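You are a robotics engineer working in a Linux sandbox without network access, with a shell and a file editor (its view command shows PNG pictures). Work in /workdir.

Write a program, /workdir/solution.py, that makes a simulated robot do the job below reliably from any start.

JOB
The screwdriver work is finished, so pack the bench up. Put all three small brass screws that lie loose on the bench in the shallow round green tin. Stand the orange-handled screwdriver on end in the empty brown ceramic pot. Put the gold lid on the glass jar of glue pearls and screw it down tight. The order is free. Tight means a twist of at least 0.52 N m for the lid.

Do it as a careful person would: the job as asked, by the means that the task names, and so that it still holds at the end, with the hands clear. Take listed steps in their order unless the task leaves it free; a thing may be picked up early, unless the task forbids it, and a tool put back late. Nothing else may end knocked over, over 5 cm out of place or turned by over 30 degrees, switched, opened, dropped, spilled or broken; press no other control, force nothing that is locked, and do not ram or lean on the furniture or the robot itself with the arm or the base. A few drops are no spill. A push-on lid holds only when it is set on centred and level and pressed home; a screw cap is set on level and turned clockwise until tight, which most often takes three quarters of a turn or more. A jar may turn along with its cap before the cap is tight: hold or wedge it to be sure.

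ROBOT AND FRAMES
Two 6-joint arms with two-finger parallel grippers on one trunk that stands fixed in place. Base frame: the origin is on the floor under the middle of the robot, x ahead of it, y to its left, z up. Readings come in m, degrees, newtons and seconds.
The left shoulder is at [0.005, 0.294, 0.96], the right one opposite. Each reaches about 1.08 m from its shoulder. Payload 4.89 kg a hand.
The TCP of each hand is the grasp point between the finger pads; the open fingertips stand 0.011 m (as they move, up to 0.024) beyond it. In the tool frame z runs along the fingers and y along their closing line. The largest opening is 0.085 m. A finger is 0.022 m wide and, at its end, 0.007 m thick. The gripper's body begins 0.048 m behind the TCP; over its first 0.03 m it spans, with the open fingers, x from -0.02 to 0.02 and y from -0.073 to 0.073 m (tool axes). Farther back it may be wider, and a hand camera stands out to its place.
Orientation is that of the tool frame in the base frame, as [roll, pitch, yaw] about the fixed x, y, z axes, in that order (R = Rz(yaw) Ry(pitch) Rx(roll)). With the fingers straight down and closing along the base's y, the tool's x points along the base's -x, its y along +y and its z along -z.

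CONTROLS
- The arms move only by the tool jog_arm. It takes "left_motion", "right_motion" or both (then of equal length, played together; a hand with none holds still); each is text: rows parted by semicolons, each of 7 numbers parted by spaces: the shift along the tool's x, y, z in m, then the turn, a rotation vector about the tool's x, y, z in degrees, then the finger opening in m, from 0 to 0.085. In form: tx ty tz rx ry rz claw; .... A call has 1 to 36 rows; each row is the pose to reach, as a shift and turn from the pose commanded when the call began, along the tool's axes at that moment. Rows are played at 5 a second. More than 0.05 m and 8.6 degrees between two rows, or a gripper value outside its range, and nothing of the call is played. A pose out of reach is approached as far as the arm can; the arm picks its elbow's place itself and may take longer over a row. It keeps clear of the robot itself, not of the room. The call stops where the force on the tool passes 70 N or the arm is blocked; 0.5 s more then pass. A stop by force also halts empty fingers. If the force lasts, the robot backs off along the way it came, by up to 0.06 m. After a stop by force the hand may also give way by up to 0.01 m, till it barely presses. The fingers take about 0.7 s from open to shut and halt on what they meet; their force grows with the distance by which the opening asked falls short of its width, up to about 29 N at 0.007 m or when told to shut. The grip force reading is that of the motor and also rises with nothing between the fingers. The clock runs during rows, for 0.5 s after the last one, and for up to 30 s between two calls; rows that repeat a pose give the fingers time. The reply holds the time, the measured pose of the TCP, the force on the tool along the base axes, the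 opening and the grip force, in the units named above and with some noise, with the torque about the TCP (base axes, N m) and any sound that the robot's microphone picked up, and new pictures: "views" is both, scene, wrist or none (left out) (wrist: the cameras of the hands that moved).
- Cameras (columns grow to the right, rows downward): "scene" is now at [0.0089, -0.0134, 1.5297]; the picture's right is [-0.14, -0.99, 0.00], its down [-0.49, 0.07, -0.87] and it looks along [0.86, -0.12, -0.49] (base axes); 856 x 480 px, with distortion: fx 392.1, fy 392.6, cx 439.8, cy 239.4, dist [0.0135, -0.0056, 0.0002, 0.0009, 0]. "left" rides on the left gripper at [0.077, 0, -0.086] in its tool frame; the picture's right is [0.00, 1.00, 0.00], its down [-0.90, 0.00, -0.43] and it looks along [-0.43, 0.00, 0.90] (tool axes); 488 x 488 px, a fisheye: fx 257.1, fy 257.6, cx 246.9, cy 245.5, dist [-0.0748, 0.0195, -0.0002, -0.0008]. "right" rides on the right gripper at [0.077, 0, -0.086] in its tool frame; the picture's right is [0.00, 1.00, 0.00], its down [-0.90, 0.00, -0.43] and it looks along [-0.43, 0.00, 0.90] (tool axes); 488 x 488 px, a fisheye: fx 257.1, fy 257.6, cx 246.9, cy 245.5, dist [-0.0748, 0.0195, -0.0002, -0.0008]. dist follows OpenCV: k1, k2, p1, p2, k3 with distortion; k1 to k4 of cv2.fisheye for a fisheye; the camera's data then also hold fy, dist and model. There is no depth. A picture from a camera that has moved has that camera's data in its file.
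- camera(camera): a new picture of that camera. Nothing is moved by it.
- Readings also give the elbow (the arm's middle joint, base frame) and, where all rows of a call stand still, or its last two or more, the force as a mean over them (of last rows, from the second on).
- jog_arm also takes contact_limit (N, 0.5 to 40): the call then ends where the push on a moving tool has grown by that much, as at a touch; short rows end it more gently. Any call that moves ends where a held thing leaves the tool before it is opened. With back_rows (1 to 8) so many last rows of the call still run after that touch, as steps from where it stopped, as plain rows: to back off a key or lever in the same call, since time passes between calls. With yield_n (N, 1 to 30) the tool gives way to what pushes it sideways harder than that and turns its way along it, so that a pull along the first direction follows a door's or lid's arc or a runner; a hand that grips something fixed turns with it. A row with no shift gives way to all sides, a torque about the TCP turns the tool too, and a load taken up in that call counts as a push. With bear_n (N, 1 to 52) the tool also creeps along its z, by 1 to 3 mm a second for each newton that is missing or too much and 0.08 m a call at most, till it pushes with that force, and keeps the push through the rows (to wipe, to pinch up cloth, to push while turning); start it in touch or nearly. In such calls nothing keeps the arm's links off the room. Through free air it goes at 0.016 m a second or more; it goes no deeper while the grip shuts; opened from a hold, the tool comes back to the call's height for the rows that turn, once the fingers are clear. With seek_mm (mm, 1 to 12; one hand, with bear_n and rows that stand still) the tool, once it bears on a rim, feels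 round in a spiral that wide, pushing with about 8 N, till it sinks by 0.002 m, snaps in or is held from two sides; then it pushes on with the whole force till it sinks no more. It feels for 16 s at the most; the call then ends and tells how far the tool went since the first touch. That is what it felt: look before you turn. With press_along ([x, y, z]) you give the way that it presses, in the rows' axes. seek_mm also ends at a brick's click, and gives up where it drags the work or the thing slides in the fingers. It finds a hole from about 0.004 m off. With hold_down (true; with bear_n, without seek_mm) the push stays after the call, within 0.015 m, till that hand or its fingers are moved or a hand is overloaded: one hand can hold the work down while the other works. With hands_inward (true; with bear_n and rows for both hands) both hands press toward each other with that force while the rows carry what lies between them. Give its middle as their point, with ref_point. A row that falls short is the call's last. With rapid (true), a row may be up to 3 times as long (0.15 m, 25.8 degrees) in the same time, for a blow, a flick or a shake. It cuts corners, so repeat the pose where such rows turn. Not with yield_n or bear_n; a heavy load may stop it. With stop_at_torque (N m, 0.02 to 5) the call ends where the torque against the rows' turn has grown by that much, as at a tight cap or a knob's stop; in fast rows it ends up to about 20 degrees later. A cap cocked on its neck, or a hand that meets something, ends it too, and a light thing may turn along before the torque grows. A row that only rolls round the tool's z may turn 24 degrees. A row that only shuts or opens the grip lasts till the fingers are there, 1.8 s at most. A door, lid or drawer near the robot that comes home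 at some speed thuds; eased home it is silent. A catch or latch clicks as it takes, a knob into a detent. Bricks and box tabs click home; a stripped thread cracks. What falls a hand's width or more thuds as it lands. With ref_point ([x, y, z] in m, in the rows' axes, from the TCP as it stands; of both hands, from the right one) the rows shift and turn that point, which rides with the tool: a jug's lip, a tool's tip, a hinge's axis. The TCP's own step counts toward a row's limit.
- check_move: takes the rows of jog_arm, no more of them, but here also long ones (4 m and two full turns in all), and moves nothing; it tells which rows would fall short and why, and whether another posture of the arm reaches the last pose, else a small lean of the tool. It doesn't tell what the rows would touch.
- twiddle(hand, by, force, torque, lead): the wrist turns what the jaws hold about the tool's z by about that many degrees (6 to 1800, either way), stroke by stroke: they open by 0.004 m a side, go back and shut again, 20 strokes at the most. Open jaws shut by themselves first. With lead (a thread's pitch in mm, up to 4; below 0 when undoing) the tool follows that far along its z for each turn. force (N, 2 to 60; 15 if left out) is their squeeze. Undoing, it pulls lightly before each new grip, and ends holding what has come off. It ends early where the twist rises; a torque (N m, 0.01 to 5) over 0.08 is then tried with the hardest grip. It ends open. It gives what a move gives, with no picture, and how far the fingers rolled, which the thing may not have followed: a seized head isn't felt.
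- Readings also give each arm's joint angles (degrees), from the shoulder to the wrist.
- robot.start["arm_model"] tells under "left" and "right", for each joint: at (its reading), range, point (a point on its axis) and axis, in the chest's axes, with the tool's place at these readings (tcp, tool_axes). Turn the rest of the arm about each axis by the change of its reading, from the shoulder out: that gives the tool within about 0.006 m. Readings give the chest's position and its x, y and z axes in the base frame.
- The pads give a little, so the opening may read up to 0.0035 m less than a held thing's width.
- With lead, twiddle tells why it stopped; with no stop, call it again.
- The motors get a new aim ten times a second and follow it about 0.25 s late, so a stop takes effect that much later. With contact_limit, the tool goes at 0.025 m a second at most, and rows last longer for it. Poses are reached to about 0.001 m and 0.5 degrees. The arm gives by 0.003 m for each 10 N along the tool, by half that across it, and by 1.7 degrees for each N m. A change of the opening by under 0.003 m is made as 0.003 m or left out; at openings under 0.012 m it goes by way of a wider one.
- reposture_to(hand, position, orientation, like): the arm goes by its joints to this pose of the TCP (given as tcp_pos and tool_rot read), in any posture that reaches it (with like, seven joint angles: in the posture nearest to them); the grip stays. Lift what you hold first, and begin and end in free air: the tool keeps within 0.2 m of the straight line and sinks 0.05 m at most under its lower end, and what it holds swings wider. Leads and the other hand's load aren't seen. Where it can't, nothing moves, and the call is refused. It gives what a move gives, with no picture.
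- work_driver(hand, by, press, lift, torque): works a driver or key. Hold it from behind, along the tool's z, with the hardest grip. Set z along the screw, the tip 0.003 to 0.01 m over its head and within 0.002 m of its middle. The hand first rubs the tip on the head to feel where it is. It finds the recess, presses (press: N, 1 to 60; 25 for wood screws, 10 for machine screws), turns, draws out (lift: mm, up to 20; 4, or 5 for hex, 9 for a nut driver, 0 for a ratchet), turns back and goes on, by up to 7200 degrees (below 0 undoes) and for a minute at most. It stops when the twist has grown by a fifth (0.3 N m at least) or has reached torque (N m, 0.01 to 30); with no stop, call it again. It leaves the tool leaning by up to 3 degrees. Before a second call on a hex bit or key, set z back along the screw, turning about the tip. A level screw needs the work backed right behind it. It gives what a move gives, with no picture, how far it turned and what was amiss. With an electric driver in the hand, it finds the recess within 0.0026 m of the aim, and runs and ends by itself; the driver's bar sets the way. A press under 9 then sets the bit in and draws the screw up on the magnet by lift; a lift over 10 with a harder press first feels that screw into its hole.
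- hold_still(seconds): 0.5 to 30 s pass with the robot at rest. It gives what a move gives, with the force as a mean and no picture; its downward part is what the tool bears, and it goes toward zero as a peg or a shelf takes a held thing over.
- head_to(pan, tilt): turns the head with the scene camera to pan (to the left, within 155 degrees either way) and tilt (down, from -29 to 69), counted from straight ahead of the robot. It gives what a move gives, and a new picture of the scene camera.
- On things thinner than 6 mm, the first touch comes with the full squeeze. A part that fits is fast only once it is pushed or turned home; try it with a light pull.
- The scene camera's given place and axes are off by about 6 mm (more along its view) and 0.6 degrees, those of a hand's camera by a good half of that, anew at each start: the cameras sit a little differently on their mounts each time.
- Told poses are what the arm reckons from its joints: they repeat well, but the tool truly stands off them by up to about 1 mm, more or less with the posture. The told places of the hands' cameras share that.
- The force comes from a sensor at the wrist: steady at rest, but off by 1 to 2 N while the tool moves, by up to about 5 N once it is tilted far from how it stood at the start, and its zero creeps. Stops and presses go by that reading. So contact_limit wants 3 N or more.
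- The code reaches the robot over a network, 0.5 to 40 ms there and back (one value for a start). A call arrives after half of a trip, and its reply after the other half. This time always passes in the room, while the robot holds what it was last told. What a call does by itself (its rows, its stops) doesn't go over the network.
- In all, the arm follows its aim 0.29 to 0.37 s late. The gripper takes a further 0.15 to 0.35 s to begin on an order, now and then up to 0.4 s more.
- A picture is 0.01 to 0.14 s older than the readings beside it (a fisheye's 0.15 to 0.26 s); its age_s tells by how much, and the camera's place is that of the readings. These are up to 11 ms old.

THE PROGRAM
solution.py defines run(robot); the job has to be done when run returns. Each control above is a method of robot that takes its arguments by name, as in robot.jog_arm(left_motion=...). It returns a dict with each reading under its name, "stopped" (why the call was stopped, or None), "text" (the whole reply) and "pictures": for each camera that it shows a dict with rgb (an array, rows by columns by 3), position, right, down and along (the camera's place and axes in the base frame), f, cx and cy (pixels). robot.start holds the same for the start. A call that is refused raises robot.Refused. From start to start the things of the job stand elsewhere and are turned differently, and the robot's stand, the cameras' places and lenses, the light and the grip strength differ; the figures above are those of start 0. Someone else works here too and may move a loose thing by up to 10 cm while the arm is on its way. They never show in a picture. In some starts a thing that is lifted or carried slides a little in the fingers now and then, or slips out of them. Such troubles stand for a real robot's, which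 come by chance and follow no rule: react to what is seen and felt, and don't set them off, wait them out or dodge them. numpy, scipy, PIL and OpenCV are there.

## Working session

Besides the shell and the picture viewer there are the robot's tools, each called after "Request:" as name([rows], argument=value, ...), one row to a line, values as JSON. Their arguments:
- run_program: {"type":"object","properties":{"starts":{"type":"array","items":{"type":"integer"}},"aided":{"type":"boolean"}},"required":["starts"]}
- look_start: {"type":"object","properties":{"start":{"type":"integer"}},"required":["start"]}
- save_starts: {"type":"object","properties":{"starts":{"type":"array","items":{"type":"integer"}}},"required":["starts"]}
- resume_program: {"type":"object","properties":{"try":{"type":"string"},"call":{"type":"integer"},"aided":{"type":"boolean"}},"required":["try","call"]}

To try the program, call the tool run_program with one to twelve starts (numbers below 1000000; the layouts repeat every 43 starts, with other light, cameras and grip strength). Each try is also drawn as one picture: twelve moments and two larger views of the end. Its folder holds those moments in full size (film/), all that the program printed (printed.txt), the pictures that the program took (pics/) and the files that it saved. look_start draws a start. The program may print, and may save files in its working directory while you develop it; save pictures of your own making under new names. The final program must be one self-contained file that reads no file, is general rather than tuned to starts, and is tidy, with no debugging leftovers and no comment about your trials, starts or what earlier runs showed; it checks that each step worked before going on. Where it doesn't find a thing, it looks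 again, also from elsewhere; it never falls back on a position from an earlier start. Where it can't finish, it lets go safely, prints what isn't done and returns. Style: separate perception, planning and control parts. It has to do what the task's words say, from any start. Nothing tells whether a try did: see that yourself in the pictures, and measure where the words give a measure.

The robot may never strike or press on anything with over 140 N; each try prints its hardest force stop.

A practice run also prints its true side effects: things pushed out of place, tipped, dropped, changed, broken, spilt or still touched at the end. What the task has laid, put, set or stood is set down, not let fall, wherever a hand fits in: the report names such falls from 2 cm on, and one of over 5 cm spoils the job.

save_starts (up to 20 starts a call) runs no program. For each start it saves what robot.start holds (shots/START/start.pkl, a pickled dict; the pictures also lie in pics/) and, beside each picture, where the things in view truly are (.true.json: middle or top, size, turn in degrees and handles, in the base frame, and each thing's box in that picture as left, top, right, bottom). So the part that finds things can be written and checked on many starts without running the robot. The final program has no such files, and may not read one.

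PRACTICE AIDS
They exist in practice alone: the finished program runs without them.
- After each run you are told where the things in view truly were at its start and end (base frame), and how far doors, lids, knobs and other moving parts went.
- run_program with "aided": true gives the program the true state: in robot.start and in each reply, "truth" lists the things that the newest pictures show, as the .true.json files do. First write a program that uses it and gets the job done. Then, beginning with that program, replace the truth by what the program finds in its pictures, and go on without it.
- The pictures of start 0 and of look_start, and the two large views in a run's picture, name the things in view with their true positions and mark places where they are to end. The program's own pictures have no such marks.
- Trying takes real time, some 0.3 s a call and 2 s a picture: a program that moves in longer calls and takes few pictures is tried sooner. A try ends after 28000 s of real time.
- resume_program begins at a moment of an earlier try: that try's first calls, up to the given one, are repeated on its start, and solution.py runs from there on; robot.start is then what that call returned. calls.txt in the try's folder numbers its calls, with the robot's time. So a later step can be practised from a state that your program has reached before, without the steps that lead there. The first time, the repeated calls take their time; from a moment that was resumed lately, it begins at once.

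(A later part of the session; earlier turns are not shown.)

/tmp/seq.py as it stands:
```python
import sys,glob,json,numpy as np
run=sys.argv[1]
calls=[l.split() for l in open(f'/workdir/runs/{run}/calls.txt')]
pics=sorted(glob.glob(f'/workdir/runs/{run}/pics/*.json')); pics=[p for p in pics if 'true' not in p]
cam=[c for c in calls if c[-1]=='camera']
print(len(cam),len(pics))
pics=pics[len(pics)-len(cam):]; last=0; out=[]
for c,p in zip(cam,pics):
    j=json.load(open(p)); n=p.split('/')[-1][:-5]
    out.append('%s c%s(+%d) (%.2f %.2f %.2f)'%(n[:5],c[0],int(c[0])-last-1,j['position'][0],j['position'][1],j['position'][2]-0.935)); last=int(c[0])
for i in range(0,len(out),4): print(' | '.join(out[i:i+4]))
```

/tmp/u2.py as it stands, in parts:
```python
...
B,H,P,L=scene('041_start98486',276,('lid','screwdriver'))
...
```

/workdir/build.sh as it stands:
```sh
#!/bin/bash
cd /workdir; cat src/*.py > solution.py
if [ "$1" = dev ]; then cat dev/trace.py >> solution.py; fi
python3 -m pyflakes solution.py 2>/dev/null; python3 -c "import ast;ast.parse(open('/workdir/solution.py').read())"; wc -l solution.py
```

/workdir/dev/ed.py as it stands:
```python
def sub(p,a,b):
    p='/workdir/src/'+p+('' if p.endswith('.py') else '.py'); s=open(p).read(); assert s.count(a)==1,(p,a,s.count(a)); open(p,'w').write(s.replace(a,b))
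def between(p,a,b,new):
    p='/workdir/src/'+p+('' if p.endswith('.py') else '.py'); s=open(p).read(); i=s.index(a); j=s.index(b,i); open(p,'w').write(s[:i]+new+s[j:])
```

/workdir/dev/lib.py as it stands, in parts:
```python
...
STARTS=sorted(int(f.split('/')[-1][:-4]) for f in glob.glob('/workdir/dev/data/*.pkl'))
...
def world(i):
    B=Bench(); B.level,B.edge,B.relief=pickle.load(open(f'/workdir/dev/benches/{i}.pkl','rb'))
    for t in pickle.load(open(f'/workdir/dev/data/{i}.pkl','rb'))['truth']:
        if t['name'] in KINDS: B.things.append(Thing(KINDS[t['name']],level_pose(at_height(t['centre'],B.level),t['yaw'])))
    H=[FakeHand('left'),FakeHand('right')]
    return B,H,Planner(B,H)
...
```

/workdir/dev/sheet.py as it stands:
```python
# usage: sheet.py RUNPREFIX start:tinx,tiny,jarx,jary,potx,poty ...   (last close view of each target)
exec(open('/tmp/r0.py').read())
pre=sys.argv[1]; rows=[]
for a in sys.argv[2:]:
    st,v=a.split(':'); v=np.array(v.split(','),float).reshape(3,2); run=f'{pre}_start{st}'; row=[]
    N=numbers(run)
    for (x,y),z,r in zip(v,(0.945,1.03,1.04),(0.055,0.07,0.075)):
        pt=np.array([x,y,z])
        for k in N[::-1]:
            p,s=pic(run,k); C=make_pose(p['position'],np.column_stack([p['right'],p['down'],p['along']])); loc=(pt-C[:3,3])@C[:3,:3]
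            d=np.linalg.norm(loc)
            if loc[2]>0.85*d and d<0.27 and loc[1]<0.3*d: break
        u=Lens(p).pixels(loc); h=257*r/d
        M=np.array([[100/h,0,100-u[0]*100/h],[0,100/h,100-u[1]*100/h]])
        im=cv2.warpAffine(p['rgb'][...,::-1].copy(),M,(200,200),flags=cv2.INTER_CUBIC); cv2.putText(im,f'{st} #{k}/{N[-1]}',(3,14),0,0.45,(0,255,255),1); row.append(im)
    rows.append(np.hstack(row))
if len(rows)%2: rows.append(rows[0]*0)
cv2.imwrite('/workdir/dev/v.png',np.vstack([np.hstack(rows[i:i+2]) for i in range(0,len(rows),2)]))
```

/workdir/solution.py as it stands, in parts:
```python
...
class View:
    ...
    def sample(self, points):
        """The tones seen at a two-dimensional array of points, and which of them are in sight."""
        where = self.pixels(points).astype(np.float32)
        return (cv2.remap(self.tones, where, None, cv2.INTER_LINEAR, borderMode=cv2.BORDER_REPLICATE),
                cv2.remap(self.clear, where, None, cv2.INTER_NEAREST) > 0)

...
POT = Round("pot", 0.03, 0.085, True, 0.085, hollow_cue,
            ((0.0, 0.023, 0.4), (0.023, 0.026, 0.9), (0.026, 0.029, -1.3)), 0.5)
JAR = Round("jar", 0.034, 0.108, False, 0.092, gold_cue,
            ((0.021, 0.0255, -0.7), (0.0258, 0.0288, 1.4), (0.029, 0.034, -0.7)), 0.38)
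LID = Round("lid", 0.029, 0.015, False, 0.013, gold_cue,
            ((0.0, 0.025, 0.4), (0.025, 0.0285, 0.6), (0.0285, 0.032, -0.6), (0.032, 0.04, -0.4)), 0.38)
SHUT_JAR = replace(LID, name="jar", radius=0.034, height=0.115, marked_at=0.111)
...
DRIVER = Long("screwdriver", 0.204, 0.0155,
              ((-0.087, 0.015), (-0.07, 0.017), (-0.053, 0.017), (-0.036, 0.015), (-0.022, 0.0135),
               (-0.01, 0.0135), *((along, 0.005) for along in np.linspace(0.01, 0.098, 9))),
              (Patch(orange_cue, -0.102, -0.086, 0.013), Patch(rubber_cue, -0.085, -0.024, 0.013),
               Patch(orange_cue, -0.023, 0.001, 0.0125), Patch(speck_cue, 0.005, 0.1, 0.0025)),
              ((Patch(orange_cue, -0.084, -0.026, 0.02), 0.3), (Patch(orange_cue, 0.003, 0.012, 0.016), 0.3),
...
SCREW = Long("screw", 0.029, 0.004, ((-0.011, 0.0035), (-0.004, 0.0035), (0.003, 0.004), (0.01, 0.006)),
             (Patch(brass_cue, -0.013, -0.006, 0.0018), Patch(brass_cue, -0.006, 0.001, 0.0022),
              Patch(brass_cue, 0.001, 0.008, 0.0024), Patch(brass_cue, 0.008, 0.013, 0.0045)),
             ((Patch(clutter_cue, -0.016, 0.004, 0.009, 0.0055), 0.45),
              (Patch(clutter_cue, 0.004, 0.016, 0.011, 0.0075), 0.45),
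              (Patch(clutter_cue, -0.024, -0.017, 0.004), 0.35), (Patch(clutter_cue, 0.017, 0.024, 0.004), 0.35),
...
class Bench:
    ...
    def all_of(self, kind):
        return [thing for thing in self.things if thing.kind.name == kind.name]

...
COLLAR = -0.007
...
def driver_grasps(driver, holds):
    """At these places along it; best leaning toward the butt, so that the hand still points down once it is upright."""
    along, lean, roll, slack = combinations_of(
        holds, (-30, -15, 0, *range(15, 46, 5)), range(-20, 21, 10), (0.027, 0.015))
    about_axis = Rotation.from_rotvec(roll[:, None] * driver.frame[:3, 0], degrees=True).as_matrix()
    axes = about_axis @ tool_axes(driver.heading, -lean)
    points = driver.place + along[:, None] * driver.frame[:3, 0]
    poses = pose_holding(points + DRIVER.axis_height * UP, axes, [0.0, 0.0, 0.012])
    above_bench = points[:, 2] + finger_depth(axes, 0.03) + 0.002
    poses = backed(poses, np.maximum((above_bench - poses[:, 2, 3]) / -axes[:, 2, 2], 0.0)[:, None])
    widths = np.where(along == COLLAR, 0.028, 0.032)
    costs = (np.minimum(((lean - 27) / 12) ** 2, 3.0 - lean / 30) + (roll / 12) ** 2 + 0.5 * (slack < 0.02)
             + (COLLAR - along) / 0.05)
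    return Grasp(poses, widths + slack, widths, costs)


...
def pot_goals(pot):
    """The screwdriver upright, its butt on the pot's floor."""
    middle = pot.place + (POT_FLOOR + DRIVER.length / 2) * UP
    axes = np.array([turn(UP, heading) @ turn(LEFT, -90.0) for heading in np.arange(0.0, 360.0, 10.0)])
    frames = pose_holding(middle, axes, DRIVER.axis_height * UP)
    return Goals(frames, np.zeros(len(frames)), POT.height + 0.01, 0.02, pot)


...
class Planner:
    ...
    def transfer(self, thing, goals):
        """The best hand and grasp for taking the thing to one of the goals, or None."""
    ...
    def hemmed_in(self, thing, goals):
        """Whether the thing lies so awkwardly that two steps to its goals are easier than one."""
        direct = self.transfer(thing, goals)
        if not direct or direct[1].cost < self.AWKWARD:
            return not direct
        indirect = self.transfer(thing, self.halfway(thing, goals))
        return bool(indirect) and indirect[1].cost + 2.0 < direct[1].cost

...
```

```bash
cd /workdir && for s in 0 12 15 18 22 27 33 36; do echo "=== $s"; awk '/^hemmed_in/{f=1} f' runs/042_start$s/trace.txt | grep -E "g(2[0-9]|3[0-9]|4[0-9]) |!!|ORANGE collar [0-9]{3}|  -> screwdriver" | cut -c1-100 | head -12; done
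python3 - <<'E'
exec(open('/workdir/dev/ed.py').read())
sub('38_grasps','np.where(along == COLLAR, 0.028, 0.032)','np.where(along == COLLAR, 0.0265, 0.033)')
sub('38_grasps','(0.027, 0.015))','(0.0285, 0.0165))')
E
./build.sh; awk 'length>120' solution.py; grep -n "def driver_grasps" -A17 solution.py
cat > /tmp/u4.py <<'E'
exec(open('/workdir/dev/lib.py').read())
out=[]
for i in STARTS:
    try: B,H,P=world(i)
    except Exception: continue
    if not (B.all_of(POT) and B.all_of(DRIVER) and B.all_of(JAR)): continue
    B.things=[t for t in B.things if t.kind not in (SCREW,LID)]; B.all_of(JAR)[0].kind=SHUT_JAR
    d=B.all_of(DRIVER)[0]; G=pot_goals(B.all_of(POT)[0]); p=P.transfer(d,G)
    out.append('%d:%.1f%s'%(i,p[1].cost if p else 99,' HEMMED'*P.hemmed_in(d,G)))
print(*out)
E
OMP_NUM_THREADS=1 timeout 200 python3 /tmp/u4.py; OMP_NUM_THREADS=1 timeout 100 python3 /tmp/u2.py | head -6
python3 - <<'E'
import random
random.seed(836)
used={42,10,16,31,28,37,17,18,34}
L=[l+43*random.randrange(8,2000) for l in random.sample([l for l in range(43) if l not in used],11)]
print(L,[x%43 for x in L])
E
rm -rf /tmp/src_043; cp -r src /tmp/src_043; cp solution.py /tmp/solution_043.py
```

```text
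=== 0
  -> screwdriver (0.7200 0.0975 h-94) fit 0.75 err (-0 -2) z0.015 yaw-5 tilt0
    69 250s l jog 3  (0.7175 0.1523 0.0339 h-89 l-14 r21) w0.0339 [-0.5, 0.8, -0.2] g29 Tz -0.01 
    70 251s l jog 4  (0.7175 0.1526 0.0512 h-89 l-14 r21) w0.0339 [-0.5, -0.2, -1.1] g29 Tz 0.0 
    71 254s l jog 9  (0.6432 0.0847 0.0499 h-85 l-14 r21) w0.0339 [0.2, -0.1, -1.6] g29 Tz 0.03 
    72 256s l jog 16 c (0.6435 0.0848 0.0332 h-85 l-14 r21) w0.0339 [-0.8, 0.4, 0.8] g29 Tz -0.02 st
  -> screwdriver (0.6500 0.0345 h-90) fit 0.83 err (0 3) z0.015 yaw+0 tilt0
    79 276s l jog 3  (0.6508 0.0358 0.0280 h-91 l-25 r0) w0.0273 [-0.2, 1.0, 0.7] g29 Tz -0.02 
    80 278s l jog 4  (0.6503 0.0361 0.0453 h-91 l-25 r0) w0.0273 [-0.9, 0.9, -1.0] g29 Tz -0.08 
    81 282s l jog 13  (0.7359 -0.0869 0.0447 h-121 l-25 r0) w0.0273 [-0.8, 0.4, -1.0] g29 Tz -0.05 
    82 290s l jog 35  (0.7697 0.0895 0.2015 h10 l65 r1) w0.0273 [-1.2, 1.1, -1.5] g29 Tz -0.12 
    84 293s l jog 5  (0.7476 0.0847 0.2023 h20 l65 r0) w0.0273 [-0.3, 1.4, -1.4] g29 Tz -0.14 
    85 299s l jog 33 c (0.7484 0.0843 0.1020 h20 l65 r0) w0.0273 [-0.2, 0.5, 0.2] g29 Tz -0.05 stopp
=== 12
  -> screwdriver (0.7740 0.0620 h-94) fit 0.72 err (2 -2) z0.015 yaw-0 tilt0
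    72 275s l jog 3  (0.7791 0.1015 0.0293 h-94 l0 r-10) w0.0312 [-0.2, 0.3, 0.1] g44 Tz -0.01 
    73 277s l jog 4  (0.7788 0.1017 0.0453 h-94 l0 r-10) w0.0312 [-0.2, -0.3, -0.9] g43 Tz -0.03 
    74 283s l jog 22  (0.6527 -0.0504 0.0464 h-90 l0 r-10) w0.0312 [-0.2, 0.2, -0.7] g44 Tz -0.01 
    75 285s l jog 16 c (0.6531 -0.0501 0.0291 h-90 l0 r-10) w0.0312 [-0.1, 1.2, 0.5] g44 Tz 0.02 sto
  -> screwdriver (0.6504 -0.0859 h-89) fit 0.81 err (0 2) z0.015 yaw+0 tilt0
    82 303s l jog 3  (0.6507 -0.0833 0.0283 h-90 l-20 r0) w0.0274 [1.0, -1.2, 0.4] g44 Tz 0.06 
    83 305s l jog 4  (0.6506 -0.0831 0.0450 h-90 l-20 r0) w0.0274 [0.6, -0.7, -1.8] g44 Tz -0.01 
    84 308s l jog 9  (0.7070 -0.0184 0.0450 h-60 l-20 r0) w0.0274 [0.6, -0.6, -1.6] g44 Tz -0.01 
    85 316s l jog 35  (0.7372 0.0593 0.2000 h20 l70 r-1) w0.0274 [1.5, -4.0, -0.7] g44 Tz 0.59 
    87 318s l jog 5  (0.7179 0.0529 0.2009 h21 l70 r-1) w0.0274 [2.4, -4.1, -0.2] g44 Tz 0.63 
    88 324s l jog 33 c (0.7181 0.0527 0.1019 h20 l70 r0) w0.0274 [2.7, -4.4, 0.7] g44 Tz 0.66 stoppe
=== 15
  -> screwdriver (0.7145 -0.0070 h-154) fit 0.54 err (7 7) z0.015 yaw-4 tilt0
    73 281s r jog 3  (0.7016 -0.0062 0.0318 h-136 l-42 r27) w0.0273 [1.5, 0.6, -0.4] g30 Tz -0.04 
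    74 283s r jog 4  (0.7020 -0.0061 0.0488 h-136 l-42 r27) w0.0273 [1.5, 1.0, -2.7] g31 Tz -0.06 
    75 286s r jog 6  (0.7275 0.0315 0.0487 h-136 l-42 r27) w0.0273 [1.7, 1.0, -1.8] g31 Tz -0.06 
    76 293s r jog 31  (0.7615 -0.0586 0.2146 h-61 l45 r0) w0.0273 [0.2, 0.8, -2.8] g30 Tz -0.04 
    78 295s r jog 5  (0.7487 -0.0289 0.2139 h-60 l45 r0) w0.0273 [0.4, 0.7, -2.5] g31 Tz -0.05 
    79 302s r jog 33 c (0.7489 -0.0288 0.1081 h-60 l45 r0) w0.0273 [0.2, 1.0, -1.2] g31 Tz 0.02 stop
  ORANGE collar 594 0.98
=== 18
  -> screwdriver (0.9055 -0.2890 h-5) fit 0.75 err (8 -1) z0.015 yaw-1 tilt0
    72 272s r jog 3  (0.8261 -0.2817 0.0271 h-6 l0 r0) w0.0332 [-0.1, -0.3, 0.1] g43 Tz 0.01 
    73 274s r jog 4  (0.8261 -0.2815 0.0443 h-6 l0 r0) w0.0332 [-0.1, -0.2, -1.3] g43 Tz 0.0 
    74 281s r jog 28  (0.7481 -0.1394 0.0427 h90 l-1 r0) w0.0332 [-0.1, -0.5, -0.7] g43 Tz 0.02 
    75 282s r jog 2  (0.7483 -0.1400 0.0445 h90 l0 r0) w0.0332 [0.6, -0.7, -1.3] g43 Tz 0.01 
    76 284s r jog 16 c (0.7485 -0.1397 0.0271 h90 l0 r0) w0.0332 [0.4, 0.3, 0.4] g43 Tz 0.02 stopped
  -> screwdriver (0.7472 -0.0725 h89) fit 0.77 err (-1 -4) z0.015 yaw-0 tilt0
    83 305s r jog 3  (0.7473 -0.0737 0.0275 h90 l-25 r0) w0.0273 [0.2, 1.5, 1.2] g43 Tz -0.01 
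    84 307s r jog 4  (0.7472 -0.0739 0.0445 h90 l-25 r0) w0.0273 [0.3, 1.4, -0.5] g43 Tz -0.04 
    85 312s r jog 20  (0.8383 -0.3431 0.0454 h120 l-25 r0) w0.0273 [0.1, 1.4, 0.8] g43 Tz -0.03 
    86 321s r jog 34  (0.8950 -0.2355 0.2008 h50 l65 r0) w0.0273 [-1.5, -0.9, -0.4] g43 Tz 0.03 
    88 323s r jog 5  (0.8801 -0.2495 0.2007 h50 l65 r0) w0.0273 [-1.6, -0.5, -1.0] g43 Tz -0.03 
=== 22
  -> screwdriver (0.6725 -0.0855 h-121) fit 0.78 err (1 2) z0.015 yaw-1 tilt0
    69 237s l jog 3  (0.6728 -0.0845 0.0279 h-122 l-25 r0) w0.0272 [0.2, -1.3, 0.5] g32 Tz 0.06 
    70 238s l jog 4  (0.6727 -0.0842 0.0447 h-122 l-25 r0) w0.0265 [0.7, -1.1, -0.6] g32 Tz 0.03 
    71 242s l jog 10  (0.7794 -0.0137 0.0452 h-151 l-25 r0) w0.0265 [0.1, -0.4, -0.1] g31 Tz 0.04 
    72 251s l jog 35  (0.8333 0.1030 0.2021 h-70 l65 r0) w0.0260 [-2.2, -0.4, -0.4] g32 Tz 0.31 
    74 253s l jog 5  (0.8249 0.1232 0.2022 h-70 l65 r0) w0.0260 [-2.2, -0.3, -0.7] g32 Tz 0.31 
    75 260s l jog 33 c (0.8256 0.1238 0.1003 h-70 l65 r0) w0.0260 [-1.6, -0.5, 1.2] g31 Tz 0.29 stop
  ORANGE collar 436 0.96
=== 27
  -> screwdriver (0.7270 0.0410 h-68) fit 0.85 err (-2 2) z0.015 yaw-0 tilt0
    69 256s r jog 3  (0.7269 0.0425 0.0281 h-68 l-25 r0) w0.0274 [2.5, -1.0, 1.0] g30 Tz 0.09 
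    70 257s r jog 4  (0.7266 0.0423 0.0445 h-68 l-25 r0) w0.0274 [2.5, -1.5, -0.1] g30 Tz 0.07 
    71 262s r jog 12  (0.7632 -0.0071 0.0447 h-39 l-25 r0) w0.0274 [2.2, -1.4, 0.1] g31 Tz 0.0 
    72 268s r jog 24  (0.8213 -0.1110 0.2009 h-30 l65 r0) w0.0274 [-2.1, 3.8, -3.3] g30 Tz -0.25 
    74 270s r jog 4  (0.8056 -0.1010 0.2013 h-31 l65 r0) w0.0274 [-2.3, 3.8, -3.1] g30 Tz -0.25 
    75 277s r jog 33 c (0.8060 -0.1014 0.1023 h-29 l65 r-1) w0.0274 [-2.0, 4.2, -1.7] g30 Tz -0.28 s
  ORANGE collar 353 0.97
=== 33
!! relocate the screwdriver does not show where it was expected {'screw': [([0.665, -0.253, 0.94], 0
!! relocate the screwdriver does not show where it was expected {'screw': [([0.665, -0.253, 0.94], 0
!! relocate the screwdriver does not show where it was expected {'screw': [([0.665, -0.253, 0.94], 0
!! relocate the screwdriver does not show where it was expected {'screw': [([0.665, -0.253, 0.94], 0
!! inspect the screwdriver does not show where it was expected 
!! pick the screwdriver does not show where it was expected 
!! stand_driver the screwdriver does not show where it was expected 
  -> screwdriver (0.7440 0.0425 h47) fit 0.50 err (-1 -1) z0.015 yaw+1 tilt0
    107 417s l jog 3  (0.6948 -0.0126 0.0278 h48 l-25 r0) w0.0333 [1.1, 1.3, -0.2] g30 Tz 0.03 
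    108 418s l jog 4  (0.6946 -0.0125 0.0444 h48 l-25 r0) w0.0333 [1.2, 1.0, -1.2] g31 Tz -0.02 
    109 425s l jog 29  (0.8141 -0.1424 0.0446 h135 l-25 r0) w0.0333 [1.0, 0.2, -0.9] g31 Tz -0.03 
    110 427s l jog 16 c (0.8146 -0.1425 0.0274 h135 l-25 r0) w0.0333 [1.0, -0.5, 0.8] g31 Tz 0.0 sto
=== 36
  -> screwdriver (0.8305 -0.2010 h138) fit 0.65 err (-5 6) z0.015 yaw+1 tilt0
    72 278s r jog 3  (0.8885 -0.2566 0.0290 h138 l0 r-10) w0.0316 [-0.4, 0.2, -0.2] g32 Tz 0.01 
    73 279s r jog 4  (0.8883 -0.2563 0.0465 h138 l0 r-10) w0.0316 [-0.4, -0.1, -0.6] g32 Tz 0.0 
    74 284s r jog 18  (0.8626 -0.0588 0.0458 h135 l0 r-10) w0.0316 [0.3, 0.7, -0.3] g32 Tz -0.01 
    75 286s r jog 16 c (0.8633 -0.0589 0.0290 h135 l0 r-10) w0.0316 [-0.2, 0.4, 1.7] g31 Tz -0.01 st
  -> screwdriver (0.8163 -0.0058 h135) fit 0.81 err (2 0) z0.015 yaw+1 tilt0
    82 307s r jog 3  (0.8175 -0.0066 0.0285 h135 l-25 r0) w0.0273 [-0.7, 0.4, 1.0] g32 Tz 0.02 
    83 308s r jog 4  (0.8176 -0.0064 0.0445 h136 l-25 r0) w0.0273 [-0.9, -0.2, -1.4] g32 Tz 0.03 
    84 311s r jog 6  (0.8564 -0.0304 0.0450 h136 l-25 r0) w0.0273 [-1.2, 0.7, -0.5] g32 Tz -0.02 
    85 318s r jog 27  (0.8853 -0.1726 0.2019 h60 l65 r0) w0.0273 [1.8, 2.1, 0.9] g32 Tz 0.02 
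    87 320s r jog 5  (0.8750 -0.1926 0.2021 h60 l65 r0) w0.0273 [1.1, 1.9, 0.1] g31 Tz -0.03 
    88 326s r jog 33 c (0.8759 -0.1921 0.1026 h60 l65 r0) w0.0273 [2.0, 2.4, 2.2] g32 Tz 0.01 stoppe
2132 solution.py
1050:def driver_grasps(driver, holds):
1051-    """At these places along it; best leaning toward the butt, so that the hand still points down once it is upright."""
1052-    along, lean, roll, slack = combinations_of(
1053-        holds, (-30, -15, 0, *range(15, 46, 5)), range(-20, 21, 10), (0.0285, 0.0165))
1054-    about_axis = Rotation.from_rotvec(roll[:, None] * driver.frame[:3, 0], degrees=True).as_matrix()
1055-    axes = about_axis @ tool_axes(driver.heading, -lean)
1056-    points = driver.place + along[:, None] * driver.frame[:3, 0]
1057-    poses = pose_holding(points + DRIVER.axis_height * UP, axes, [0.0, 0.0, 0.012])
1058-    above_bench = points[:, 2] + finger_depth(axes, 0.03) + 0.002
1059-    poses = backed(poses, np.maximum((above_bench - poses[:, 2, 3]) / -axes[:, 2, 2], 0.0)[:, None])
1060-    widths = np.where(along == COLLAR, 0.0265, 0.033)
1061-    costs = (np.minimum(((lean - 27) / 12) ** 2, 3.0 - lean / 30) + (roll / 12) ** 2 + 0.5 * (slack < 0.02)
1062-             + (COLLAR - along) / 0.05)
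1063-    return Grasp(poses, widths + slack, widths, costs)
1064-
1065-
1066-def round_grasps(thing, height):
1067-    """Across a round thing from above, with the TCP at this height over its foot."""
0:0.4 1:0.3 2:0.3 3:0.3 4:1.0 5:0.5 7:0.6 8:0.3 10:0.3 11:0.4 12:1.1 14:2.0 15:0.4 16:3.9 17:0.5 18:0.3 20:0.3 21:0.9 22:0.4 23:0.4 25:0.3 27:1.0 28:0.3 29:3.9
None
[2.  2.  2.1 2.2 2.1 2.3 3.8 2.5 2.9 2.4 2.9 2.5 2.6 2.7 2.  2.7]
left h-22 l15 r0 0.0615 7.263355094051933 [-0.083 -0.     0.027] 2.479361783
room [0.01279096]
22
[ 0.76       -0.09        0.93499574] -45.000000000000014
[22005, 2108, 61152, 72622, 40506, 61793, 14790, 8216, 21434, 13600, 50754] [32, 1, 6, 38, 0, 2, 41, 3, 20, 12, 14]
```

```bash
cd /workdir && python3 - <<'E'
exec(open('/workdir/dev/ed.py').read())
sub('38_grasps','''    """At these places along it; best leaning toward the butt, so that the hand still points down once it is upright."""''','''    """Across it, at the places along its axis that `holds` lists.

    Best leaning toward the butt, so that the hand still points down once the screwdriver is upright.
    """''')
E
./build.sh; awk 'length>120' solution.py; tail -4 solution.py; grep -c -E "_LOG|_say|truth|pickle" solution.py; diff /tmp/solution_041.py solution.py | grep -c '^[<>]'; rm -rf /tmp/src_043; cp -r src /tmp/src_043; cp solution.py /tmp/solution_043.py
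```

```text
2135 solution.py


def run(robot):
    Job(robot).run()
0
53
```

Request:
run_program(starts=[98486,22005,2108,61152,72622,40506,61793,14790,8216,21434,13600,50754])

```text
start 98486: the program ran to its end; ended at 749 s after 265 calls; force stops 0; side effects: none; picture: runs/043_start98486/film.png
truly, at the start (base frame, m): green tin middle [0.828, -0.293, 0.945], turned -7.0 degrees; spare capstan middle [0.655, -0.341, 0.94], turned 31.0 degrees; spare capstan middle [0.652, 0.147, 0.94], turned 78.0 degrees; cross screwdriver middle [0.71, 0.11, 0.95], turned -90.0 degrees; brush jar middle [0.786, 0.097, 0.977], turned -68.0 degrees; jar of glue pearls middle [0.79, 0.192, 0.989], turned 90.0 degrees
truly, at the end (base frame, m): green tin middle [0.832, -0.295, 0.945], turned -7.0 degrees; cross screwdriver middle [0.777, 0.095, 1.04], turned -154.0 degrees; brush jar middle [0.786, 0.097, 0.977], turned -68.0 degrees; jar of glue pearls middle [0.789, 0.191, 0.989], turned 90.0 degrees
truly, parts that move: kitchen scale tare button slides from 0 (shut) to 2 (open) mm: -0 at the start, -0 to -0 on the way, -0 at the end; glue pot switch turns from -14 (shut) to 14 (open) degrees: -14 at the start, -14 to -14 on the way, -14 at the end; jacket thermometer needle turns from 0 (shut) to 270 (open) degrees: 0 at the start, 0 to 0 on the way, 0 at the end
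Done: all three screws in the tin.
Trouble: the jar slipped in the fingers.
The lid is tight at 0.72 N m.
Done: the lid tight on the jar, and the jar in its place.
Trouble: the screwdriver slipped in the fingers.
Done: the screwdriver on end in the pot.

start 22005: the program ran to its end; ended at 459 s after 178 calls; force stops 0; side effects: none; picture: runs/043_start22005/film.png
truly, at the start (base frame, m): green tin middle [0.815, -0.369, 0.945], turned -62.0 degrees; spare capstan middle [0.721, -0.11, 0.94], turned 96.0 degrees; cross screwdriver middle [0.789, 0.082, 0.95], turned -179.0 degrees; brush jar middle [0.856, -0.025, 0.977], turned -4.0 degrees; jar of glue pearls middle [0.718, 0.218, 0.989], turned 110.0 degrees
truly, at the end (base frame, m): green tin middle [0.815, -0.369, 0.945], turned -62.0 degrees; cross screwdriver middle [0.842, -0.044, 1.037], turned -129.0 degrees; brush jar middle [0.856, -0.025, 0.977], turned -3.0 degrees; jar of glue pearls middle [0.717, 0.217, 0.989], turned 110.0 degrees
truly, parts that move: kitchen scale tare button slides from 0 (shut) to 2 (open) mm: -0 at the start, -0 to -0 on the way, -0 at the end; glue pot switch turns from -14 (shut) to 14 (open) degrees: -14 at the start, -14 to -14 on the way, -14 at the end; liner thermometer needle turns from 0 (shut) to 270 (open) degrees: 0 at the start, 0 to 0 on the way, 0 at the end; jacket thermometer needle turns from 0 (shut) to 270 (open) degrees: 0 at the start, 0 to 0 on the way, 0 at the end
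Done: all three screws in the tin.
The lid is tight at 0.76 N m.
Done: the lid tight on the jar, and the jar in its place.
Done: the screwdriver on end in the pot.

start 2108: the program ran to its end; ended at 464 s after 177 calls; force stops 0; side effects: none; picture: runs/043_start2108/film.png
truly, at the start (base frame, m): green tin middle [0.685, -0.308, 0.945], turned 87.0 degrees; cross screwdriver middle [0.713, 0.07, 0.95], turned -71.0 degrees; brush jar middle [0.823, -0.142, 0.977], turned -25.0 degrees; jar of glue pearls middle [0.828, 0.153, 0.989], turned 88.0 degrees
truly, at the end (base frame, m): green tin middle [0.685, -0.308, 0.945], turned 87.0 degrees; cross screwdriver middle [0.834, -0.154, 1.039], turned -47.0 degrees; brush jar middle [0.823, -0.142, 0.977], turned -25.0 degrees; jar of glue pearls middle [0.826, 0.154, 0.989], turned 90.0 degrees
truly, parts that move: kitchen scale tare button slides from 0 (shut) to 2 (open) mm: -0 at the start, -0 to -0 on the way, -0 at the end; glue pot switch turns from -14 (shut) to 14 (open) degrees: -14 at the start, -14 to -14 on the way, -14 at the end; liner thermometer needle turns from 0 (shut) to 270 (open) degrees: 0 at the start, 0 to 0 on the way, 0 at the end; jacket thermometer needle turns from 0 (shut) to 270 (open) degrees: 0 at the start, 0 to 0 on the way, 0 at the end
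Done: all three screws in the tin.
The lid is tight at 0.78 N m.
Done: the lid tight on the jar, and the jar in its place.
Done: the screwdriver on end in the pot.

start 61152: the program ran to its end; ended at 1035 s after 341 calls; force stops 0; side effects: none; picture: runs/043_start61152/film.png
truly, at the start (base frame, m): spare capstan middle [0.771, -0.266, 0.94], turned -138.0 degrees; green tin middle [0.653, -0.46, 0.945], turned -72.0 degrees; spare capstan middle [0.644, -0.264, 0.94], turned -101.0 degrees; spare capstan middle [0.788, -0.064, 0.94], turned -7.0 degrees; cross screwdriver middle [0.609, 0.131, 0.95], turned 100.0 degrees; brush jar middle [0.771, -0.17, 0.977], turned -13.0 degrees; jar of glue pearls middle [0.677, -0.047, 0.989], turned -65.0 degrees; lid middle [0.72, 0.25, 0.942], turned -90.0 degrees
truly, at the end (base frame, m): spare capstan middle [0.65, -0.479, 0.944], turned 80.0 degrees; green tin middle [0.653, -0.46, 0.945], turned -72.0 degrees; spare capstan middle [0.656, -0.443, 0.944], turned -102.0 degrees; spare capstan middle [0.627, -0.46, 0.949], turned -14.0 degrees; cross screwdriver middle [0.765, -0.178, 1.04], turned -113.0 degrees; brush jar middle [0.771, -0.17, 0.977], turned -13.0 degrees; jar of glue pearls middle [0.675, -0.047, 0.989], turned -66.0 degrees
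truly, parts that move: kitchen scale tare button slides from 0 (shut) to 2 (open) mm: -0 at the start, -0 to -0 on the way, -0 at the end; glue pot switch turns from -14 (shut) to 14 (open) degrees: -14 at the start, -14 to -14 on the way, -14 at the end; jacket thermometer needle turns from 0 (shut) to 270 (open) degrees: 0 at the start, 0 to 0 on the way, 0 at the end; liner thermometer needle turns from 0 (shut) to 270 (open) degrees: 0 at the start, 0 to 0 on the way, 0 at the end
Trouble: the screw does not show where it was expected.
Done: all three screws in the tin.
The lid is tight at 0.72 N m.
Done: the lid tight on the jar, and the jar in its place.
Trouble: the screwdriver slipped in the fingers.
Done: the screwdriver on end in the pot.

start 72622: the program ran to its end; ended at 534 s after 205 calls; force stops 0; side effects: none; picture: runs/043_start72622/film.png
truly, at the start (base frame, m): green tin middle [0.698, -0.423, 0.945], turned 147.0 degrees; cross screwdriver middle [0.717, -0.148, 0.95], turned 107.0 degrees; brush jar middle [0.823, -0.052, 0.977], turned -75.0 degrees; jar of glue pearls middle [0.823, 0.107, 0.989], turned -22.0 degrees
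truly, at the end (base frame, m): green tin middle [0.698, -0.423, 0.945], turned 147.0 degrees; cross screwdriver middle [0.809, -0.07, 1.04], turned -128.0 degrees; brush jar middle [0.823, -0.052, 0.977], turned -75.0 degrees; jar of glue pearls middle [0.822, 0.106, 0.989], turned -20.0 degrees
truly, parts that move: glue pot switch turns from -14 (shut) to 14 (open) degrees: -14 at the start, -14 to -14 on the way, -14 at the end; kitchen scale tare button slides from 0 (shut) to 2 (open) mm: -0 at the start, -0 to -0 on the way, -0 at the end; liner thermometer needle turns from 0 (shut) to 270 (open) degrees: 0 at the start, 0 to 0 on the way, 0 at the end; jacket thermometer needle turns from 0 (shut) to 270 (open) degrees: 0 at the start, 0 to 0 on the way, 0 at the end
Done: all three screws in the tin.
The lid is tight at 0.75 N m.
Done: the lid tight on the jar, and the jar in its place.
Done: the screwdriver on end in the pot.

start 40506: the program ran to its end; ended at 779 s after 284 calls; force stops 0; side effects: none; picture: runs/043_start40506/film.png
truly, at the start (base frame, m): green tin middle [0.701, -0.42, 0.945], turned 171.0 degrees; spare capstan middle [0.661, -0.144, 0.94], turned 124.0 degrees; cross screwdriver middle [0.612, 0.047, 0.95], turned -102.0 degrees; brush jar middle [0.76, 0.089, 0.977], turned 14.0 degrees; jar of glue pearls middle [0.784, 0.188, 0.989], turned -172.0 degrees; lid middle [0.72, 0.3, 0.942], turned -90.0 degrees; green tape strip middle [0.628, -0.897, 0.99], turned -90.0 degrees
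truly, at the end (base frame, m): spare capstan middle [0.683, -0.431, 0.944], turned 54.0 degrees; green tin middle [0.704, -0.422, 0.945], turned 171.0 degrees; spare capstan middle [0.694, -0.407, 0.944], turned -62.0 degrees; cross screwdriver middle [0.739, 0.088, 1.04], turned -178.0 degrees; brush jar middle [0.76, 0.089, 0.977], turned 14.0 degrees; jar of glue pearls middle [0.784, 0.186, 0.989], turned -173.0 degrees; green tape strip middle [0.628, -0.897, 0.99], turned -90.0 degrees
truly, parts that move: glue pot switch turns from -14 (shut) to 14 (open) degrees: -14 at the start, -14 to -14 on the way, -14 at the end; kitchen scale tare button slides from 0 (shut) to 2 (open) mm: -0 at the start, -0 to -0 on the way, -0 at the end; liner thermometer needle turns from 0 (shut) to 270 (open) degrees: 0 at the start, 0 to 0 on the way, 0 at the end; jacket thermometer needle turns from 0 (shut) to 270 (open) degrees: 0 at the start, 0 to 0 on the way, 0 at the end
Trouble: the screw slipped in the fingers.
Trouble: the screw slipped in the fingers.
Done: all three screws in the tin.
The lid is tight at 0.74 N m.
Done: the lid tight on the jar, and the jar in its place.
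Done: the screwdriver on end in the pot.

start 61793: the program ran to its end; ended at 553 s after 230 calls; force stops 0; side effects: none; picture: runs/043_start61793/film.png
truly, at the start (base frame, m): spare capstan middle [0.761, -0.143, 0.94], turned 81.0 degrees; green tin middle [0.736, -0.439, 0.945], turned -71.0 degrees; cross screwdriver middle [0.747, -0.019, 0.95], turned 121.0 degrees; brush jar middle [0.858, -0.238, 0.977], turned 92.0 degrees; jar of glue pearls middle [0.86, 0.1, 0.989], turned -90.0 degrees
truly, at the end (base frame, m): spare capstan middle [0.722, -0.429, 0.944], turned -44.0 degrees; green tin middle [0.735, -0.439, 0.945], turned -71.0 degrees; spare capstan middle [0.73, -0.449, 0.944], turned -121.0 degrees; spare capstan middle [0.75, -0.426, 0.944], turned -138.0 degrees; cross screwdriver middle [0.843, -0.254, 1.04], turned -138.0 degrees; brush jar middle [0.859, -0.239, 0.977], turned 92.0 degrees; jar of glue pearls middle [0.861, 0.101, 0.989], turned -91.0 degrees
truly, parts that move: glue pot switch turns from -14 (shut) to 14 (open) degrees: -14 at the start, -14 to -14 on the way, -14 at the end; kitchen scale tare button slides from 0 (shut) to 2 (open) mm: -0 at the start, -0 to -0 on the way, -0 at the end; jacket thermometer needle turns from 0 (shut) to 270 (open) degrees: 0 at the start, 0 to 0 on the way, 0 at the end
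Done: all three screws in the tin.
The lid is tight at 0.74 N m.
Done: the lid tight on the jar, and the jar in its place.
Done: the screwdriver on end in the pot.

start 14790: the program ran to its end; ended at 477 s after 197 calls; force stops 0; side effects: none; picture: runs/043_start14790/film.png
truly, at the start (base frame, m): spare capstan middle [0.678, -0.214, 0.94], turned -140.0 degrees; green tin middle [0.773, -0.297, 0.945], turned 61.0 degrees; spare capstan middle [0.682, -0.287, 0.94], turned 166.0 degrees; spare capstan middle [0.666, -0.021, 0.94], turned -114.0 degrees; cross screwdriver middle [0.675, 0.131, 0.95], turned 110.0 degrees; brush jar middle [0.785, -0.04, 0.977], turned -175.0 degrees; jar of glue pearls middle [0.788, 0.282, 0.989], turned 10.0 degrees
truly, at the end (base frame, m): spare capstan middle [0.786, -0.286, 0.944], turned -138.0 degrees; green tin middle [0.773, -0.297, 0.945], turned 61.0 degrees; spare capstan middle [0.762, -0.308, 0.944], turned 38.0 degrees; spare capstan middle [0.762, -0.28, 0.942], turned -27.0 degrees; cross screwdriver middle [0.784, -0.026, 1.041], turned 79.0 degrees; brush jar middle [0.785, -0.04, 0.977], turned -175.0 degrees; jar of glue pearls middle [0.788, 0.281, 0.989], turned 5.0 degrees
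truly, parts that move: kitchen scale tare button slides from 0 (shut) to 2 (open) mm: -0 at the start, -0 to -0 on the way, -0 at the end; glue pot switch turns from -14 (shut) to 14 (open) degrees: -14 at the start, -14 to -14 on the way, -14 at the end; jacket thermometer needle turns from 0 (shut) to 270 (open) degrees: 0 at the start, 0 to 0 on the way, 0 at the end
Done: all three screws in the tin.
The lid is tight at 0.76 N m.
Done: the lid tight on the jar, and the jar in its place.
Done: the screwdriver on end in the pot.

start 8216: the program ran to its end; ended at 672 s after 265 calls; force stops 0; side effects: none; picture: runs/043_start8216/film.png
truly, at the start (base frame, m): spare capstan middle [0.783, -0.305, 0.94], turned -127.0 degrees; green tin middle [0.888, -0.298, 0.945], turned 132.0 degrees; spare capstan middle [0.776, -0.378, 0.94], turned 60.0 degrees; spare capstan middle [0.74, 0.029, 0.94], turned 16.0 degrees; cross screwdriver middle [0.734, 0.18, 0.95], turned -101.0 degrees; brush jar middle [0.869, 0.008, 0.977], turned 108.0 degrees; jar of glue pearls middle [0.923, 0.308, 0.989], turned -163.0 degrees
truly, at the end (base frame, m): spare capstan middle [0.906, -0.293, 0.944], turned -160.0 degrees; green tin middle [0.888, -0.298, 0.945], turned 132.0 degrees; spare capstan middle [0.894, -0.313, 0.944], turned 122.0 degrees; spare capstan middle [0.869, -0.301, 0.942], turned -33.0 degrees; cross screwdriver middle [0.853, 0.021, 1.04], turned 142.0 degrees; brush jar middle [0.869, 0.008, 0.977], turned 108.0 degrees; jar of glue pearls middle [0.925, 0.307, 0.989], turned -164.0 degrees
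truly, parts that move: glue pot switch turns from -14 (shut) to 14 (open) degrees: -14 at the start, -14 to -14 on the way, -14 at the end; kitchen scale tare button slides from 0 (shut) to 2 (open) mm: -0 at the start, -0 to -0 on the way, -0 at the end; jacket thermometer needle turns from 0 (shut) to 270 (open) degrees: 0 at the start, 0 to 0 on the way, 0 at the end
Done: all three screws in the tin.
Trouble: the fingers met something on their way to the lid.
The lid is tight at 0.74 N m.
Done: the lid tight on the jar, and the jar in its place.
Done: the screwdriver on end in the pot.

start 21434: the program ran to its end; ended at 470 s after 178 calls; force stops 0; side effects: none; picture: runs/043_start21434/film.png
truly, at the start (base frame, m): green tin middle [0.756, -0.123, 0.945], turned 103.0 degrees; spare capstan middle [0.647, -0.051, 0.94], turned -151.0 degrees; spare capstan middle [0.597, 0.013, 0.94], turned 111.0 degrees; cross screwdriver middle [0.667, 0.154, 0.95], turned -104.0 degrees; brush jar middle [0.718, -0.001, 0.977], turned 168.0 degrees; jar of glue pearls middle [0.774, 0.185, 0.989], turned -5.0 degrees; lid middle [0.72, 0.3, 0.942], turned -90.0 degrees
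truly, at the end (base frame, m): green tin middle [0.756, -0.123, 0.945], turned 103.0 degrees; cross screwdriver middle [0.731, -0.007, 1.041], turned -26.0 degrees; brush jar middle [0.718, 0.0, 0.977], turned 170.0 degrees; jar of glue pearls middle [0.772, 0.186, 0.989], turned -5.0 degrees; green tape strip middle [0.627, -0.897, 0.99], turned -90.0 degrees
truly, parts that move: kitchen scale tare button slides from 0 (shut) to 2 (open) mm: -0 at the start, -0 to -0 on the way, -0 at the end; glue pot switch turns from -14 (shut) to 14 (open) degrees: -14 at the start, -14 to -14 on the way, -14 at the end; liner thermometer needle turns from 0 (shut) to 270 (open) degrees: 0 at the start, 0 to 0 on the way, 0 at the end; jacket thermometer needle turns from 0 (shut) to 270 (open) degrees: 0 at the start, 0 to 0 on the way, 0 at the end
Done: all three screws in the tin.
The lid is tight at 0.73 N m.
Done: the lid tight on the jar, and the jar in its place.
Done: the screwdriver on end in the pot.

start 13600: the program ran to its end; ended at 561 s after 237 calls; force stops 0; side effects: none; picture: runs/043_start13600/film.png
truly, at the start (base frame, m): spare capstan middle [0.794, -0.035, 0.94], turned -63.0 degrees; green tin middle [0.742, -0.395, 0.945], turned -61.0 degrees; spare capstan middle [0.753, -0.051, 0.94], turned 43.0 degrees; cross screwdriver middle [0.608, 0.093, 0.95], turned 78.0 degrees; brush jar middle [0.731, 0.057, 0.977], turned -12.0 degrees; jar of glue pearls middle [0.714, 0.149, 0.989], turned -83.0 degrees; lid middle [0.72, 0.25, 0.942], turned -90.0 degrees
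truly, at the end (base frame, m): spare capstan middle [0.754, -0.385, 0.944], turned -144.0 degrees; green tin middle [0.742, -0.395, 0.945], turned -61.0 degrees; spare capstan middle [0.726, -0.403, 0.944], turned 41.0 degrees; cross screwdriver middle [0.711, 0.05, 1.04], turned -159.0 degrees; brush jar middle [0.731, 0.057, 0.977], turned -12.0 degrees; jar of glue pearls middle [0.716, 0.147, 0.989], turned -83.0 degrees
truly, parts that move: kitchen scale tare button slides from 0 (shut) to 2 (open) mm: -0 at the start, -0 to -0 on the way, -0 at the end; glue pot switch turns from -14 (shut) to 14 (open) degrees: -14 at the start, -14 to -14 on the way, -14 at the end; jacket thermometer needle turns from 0 (shut) to 270 (open) degrees: 0 at the start, 0 to 0 on the way, 0 at the end
Done: all three screws in the tin.
The lid is tight at 0.75 N m.
Done: the lid tight on the jar, and the jar in its place.
Done: the screwdriver on end in the pot.

start 50754: the program ran to its end; ended at 451 s after 176 calls; force stops 0; side effects: none; picture: runs/043_start50754/film.png
truly, at the start (base frame, m): green tin middle [0.754, -0.39, 0.945], turned 70.0 degrees; cross screwdriver middle [0.791, -0.086, 0.95], turned -8.0 degrees; brush jar middle [0.772, -0.252, 0.977], turned -92.0 degrees; jar of glue pearls middle [0.738, 0.067, 0.989], turned -137.0 degrees
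truly, at the end (base frame, m): green tin middle [0.754, -0.39, 0.945], turned 70.0 degrees; cross screwdriver middle [0.766, -0.25, 1.04], turned 134.0 degrees; brush jar middle [0.772, -0.252, 0.977], turned -92.0 degrees; jar of glue pearls middle [0.739, 0.067, 0.989], turned -138.0 degrees
truly, parts that move: kitchen scale tare button slides from 0 (shut) to 2 (open) mm: -0 at the start, -0 to -0 on the way, -0 at the end; jacket thermometer needle turns from 0 (shut) to 270 (open) degrees: 0 at the start, 0 to 0 on the way, 0 at the end; glue pot switch turns from -14 (shut) to 14 (open) degrees: -14 at the start, -14 to -14 on the way, -14 at the end
Done: all three screws in the tin.
The lid is tight at 0.76 N m.
Done: the lid tight on the jar, and the jar in its place.
Done: the screwdriver on end in the pot.
```

```bash
cd /workdir && python3 dev/sheet.py 043 98486:.832,-.295,.789,.191,.786,.097 22005:.815,-.369,.717,.217,.856,-.025 2108:.685,-.308,.826,.154,.823,-.142 61152:.653,-.46,.675,-.047,.771,-.17 72622:.698,-.423,.822,.106,.823,-.052 40506:.704,-.422,.784,.186,.76,.089 61793:.735,-.439,.861,.101,.859,-.239 14790:.773,-.297,.788,.281,.785,-.04 8216:.888,-.298,.925,.307,.869,.008 21434:.756,-.123,.772,.186,.718,0 13600:.742,-.395,.716,.147,.731,.057 50754:.754,-.39,.739,.067,.772,-.252 && python3 - <<'E'
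import cv2,glob,json,numpy as np
ims=[]
for s in (98486,22005,2108,61152,72622,40506,61793,14790,8216,21434,13600,50754):
    im=cv2.imread(sorted(glob.glob(f'runs/043_start{s}/film/*'))[-1])
    hsv=cv2.cvtColor(im,cv2.COLOR_BGR2HSV)
    c=cv2.resize(im[60:300,60:520],None,fx=1.15,fy=1.15,interpolation=cv2.INTER_CUBIC); cv2.putText(c,str(s),(5,20),0,.7,(0,0,255),2); ims.append(c)
cv2.imwrite('dev/v2.png',np.vstack([np.hstack(ims[i:i+3]) for i in range(0,12,3)]))
E
cmp solution.py runs/043_start8216/solution.py && echo same; python3 /tmp/seq.py 043_start8216 | tail -10; python3 /tmp/seq.py 043_start61152 | tail -17
```

```text
same
026_r c20(+1) (0.68 -0.32 0.27) | 028_r c22(+1) (0.86 -0.22 0.27) | 031_r c24(+1) (0.80 -0.09 0.27) | 033_r c26(+1) (0.62 -0.12 0.27)
038_r c29(+2) (0.88 -0.30 0.20) | 041_r c31(+1) (0.67 0.01 0.17) | 055_r c42(+10) (0.84 -0.28 0.15) | 063_r c48(+5) (0.89 -0.30 0.20)
065_r c50(+1) (0.82 -0.25 0.17) | 078_r c61(+10) (0.92 -0.29 0.16) | 085_r c67(+5) (0.89 -0.30 0.20) | 088_r c69(+1) (0.82 -0.30 0.17)
101_r c80(+10) (0.88 -0.28 0.15) | 108_r c86(+5) (0.89 -0.30 0.20) | 111_l c89(+2) (0.92 0.31 0.26) | 115_l c92(+2) (0.83 0.32 0.22)
128_l c103(+10) (0.76 0.20 0.17) | 135_l c109(+5) (0.72 0.44 0.27) | 137_l c111(+1) (0.84 0.40 0.27) | 139_l c113(+1) (0.86 0.25 0.27)
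141_l c115(+1) (0.62 0.30 0.27) | 143_l c117(+1) (0.70 0.17 0.27) | 146_l c119(+1) (0.86 0.12 0.27) | 149_r c122(+2) (0.70 -0.47 0.27)
151_r c124(+1) (0.88 -0.38 0.27) | 154_r c126(+1) (0.70 -0.27 0.27) | 156_r c128(+1) (0.88 -0.17 0.27) | 158_r c130(+1) (0.79 -0.06 0.27)
160_r c132(+1) (0.64 -0.07 0.27) | 164_l c135(+2) (0.81 0.15 0.26) | 167_l c138(+2) (0.76 0.30 0.17) | 174_l c144(+5) (0.80 0.17 0.23)
234_l c201(+56) (0.81 0.15 0.26) | 240_l c206(+4) (0.81 0.15 0.26) | 274_l c237(+30) (0.72 0.17 0.22) | 286_r c248(+10) (0.87 0.01 0.23)
290_r c251(+2) (0.77 0.26 0.19) | 297_r c258(+6) (0.78 0.06 0.19) | 300_r c261(+2) (0.76 0.07 0.09) | 304_r c264(+2) (0.72 0.10 0.13)
014_l c11(+1) (0.68 0.12 0.27) | 016_l c13(+1) (0.84 0.07 0.27) | 020_r c16(+2) (0.68 -0.52 0.27) | 023_r c18(+1) (0.86 -0.43 0.27)
026_r c20(+1) (0.68 -0.32 0.27) | 028_r c22(+1) (0.86 -0.22 0.27) | 031_r c24(+1) (0.81 -0.10 0.27) | 033_r c26(+1) (0.62 -0.12 0.27)
038_r c29(+2) (0.65 -0.46 0.20) | 040_r c31(+1) (0.63 -0.35 0.17) | 054_r c42(+10) (0.65 -0.48 0.15) | 062_r c48(+5) (0.65 -0.46 0.20)
065_r c50(+1) (0.70 -0.33 0.17) | 079_r c61(+10) (0.66 -0.44 0.15) | 087_r c68(+6) (0.65 -0.46 0.20) | 090_r c70(+1) (0.74 -0.05 0.18)
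104_r c82(+11) (0.74 -0.09 0.18) | 106_r c84(+1) (0.79 -0.07 0.20) | 109_r c86(+1) (0.80 -0.01 0.20) | 111_r c88(+1) (0.80 -0.13 0.20)
115_l c91(+2) (0.72 0.44 0.27) | 117_l c93(+1) (0.84 0.40 0.27) | 119_l c95(+1) (0.86 0.25 0.27) | 121_l c97(+1) (0.62 0.30 0.27)
124_l c99(+1) (0.70 0.17 0.27) | 126_l c101(+1) (0.86 0.12 0.27) | 130_r c104(+2) (0.70 -0.47 0.27) | 132_r c106(+1) (0.88 -0.38 0.27)
134_r c108(+1) (0.70 -0.27 0.27) | 137_r c110(+1) (0.88 -0.17 0.27) | 139_r c112(+1) (0.79 -0.07 0.27) | 141_r c114(+1) (0.64 -0.07 0.27)
145_r c117(+2) (0.65 -0.46 0.20) | 147_r c119(+1) (0.75 -0.03 0.17) | 159_r c129(+9) (0.78 0.01 0.18) | 162_r c131(+1) (0.76 -0.04 0.17)
174_r c141(+9) (0.78 0.01 0.18) | 176_r c143(+1) (0.74 -0.02 0.17) | 188_r c153(+9) (0.75 -0.02 0.17) | 190_r c155(+1) (0.72 0.01 0.16)
193_r c157(+1) (0.83 0.03 0.20) | 212_r c175(+17) (0.62 -0.42 0.18) | 219_r c181(+5) (0.65 -0.46 0.20) | 221_r c183(+1) (0.68 -0.05 0.26)
224_l c186(+2) (0.71 0.32 0.17) | 231_l c192(+5) (0.69 -0.03 0.23) | 290_r c249(+56) (0.68 -0.05 0.26) | 295_r c254(+4) (0.68 -0.05 0.26)
331_r c287(+32) (0.77 -0.17 0.24) | 333_r c289(+1) (0.61 0.11 0.19) | 343_l c299(+9) (0.73 0.34 0.33) | 346_l c301(+1) (0.79 0.31 0.33)
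348_l c303(+1) (0.89 0.15 0.33) | 350_l c305(+1) (0.63 0.20 0.33) | 352_l c307(+1) (0.69 0.08 0.33) | 354_l c309(+1) (0.84 0.04 0.33)
357_r c312(+2) (0.71 -0.57 0.33) | 359_r c314(+1) (0.89 -0.48 0.33) | 361_r c316(+1) (0.71 -0.37 0.33) | 363_r c318(+1) (0.89 -0.27 0.33)
365_r c320(+1) (0.78 -0.16 0.33) | 368_r c322(+1) (0.65 -0.17 0.33) | 371_r c325(+2) (0.77 -0.17 0.23) | 373_r c327(+1) (0.71 0.08 0.19)
381_r c334(+6) (0.70 -0.25 0.17) | 384_r c337(+2) (0.69 -0.27 0.07) | 387_r c340(+2) (0.65 -0.31 0.10)
```

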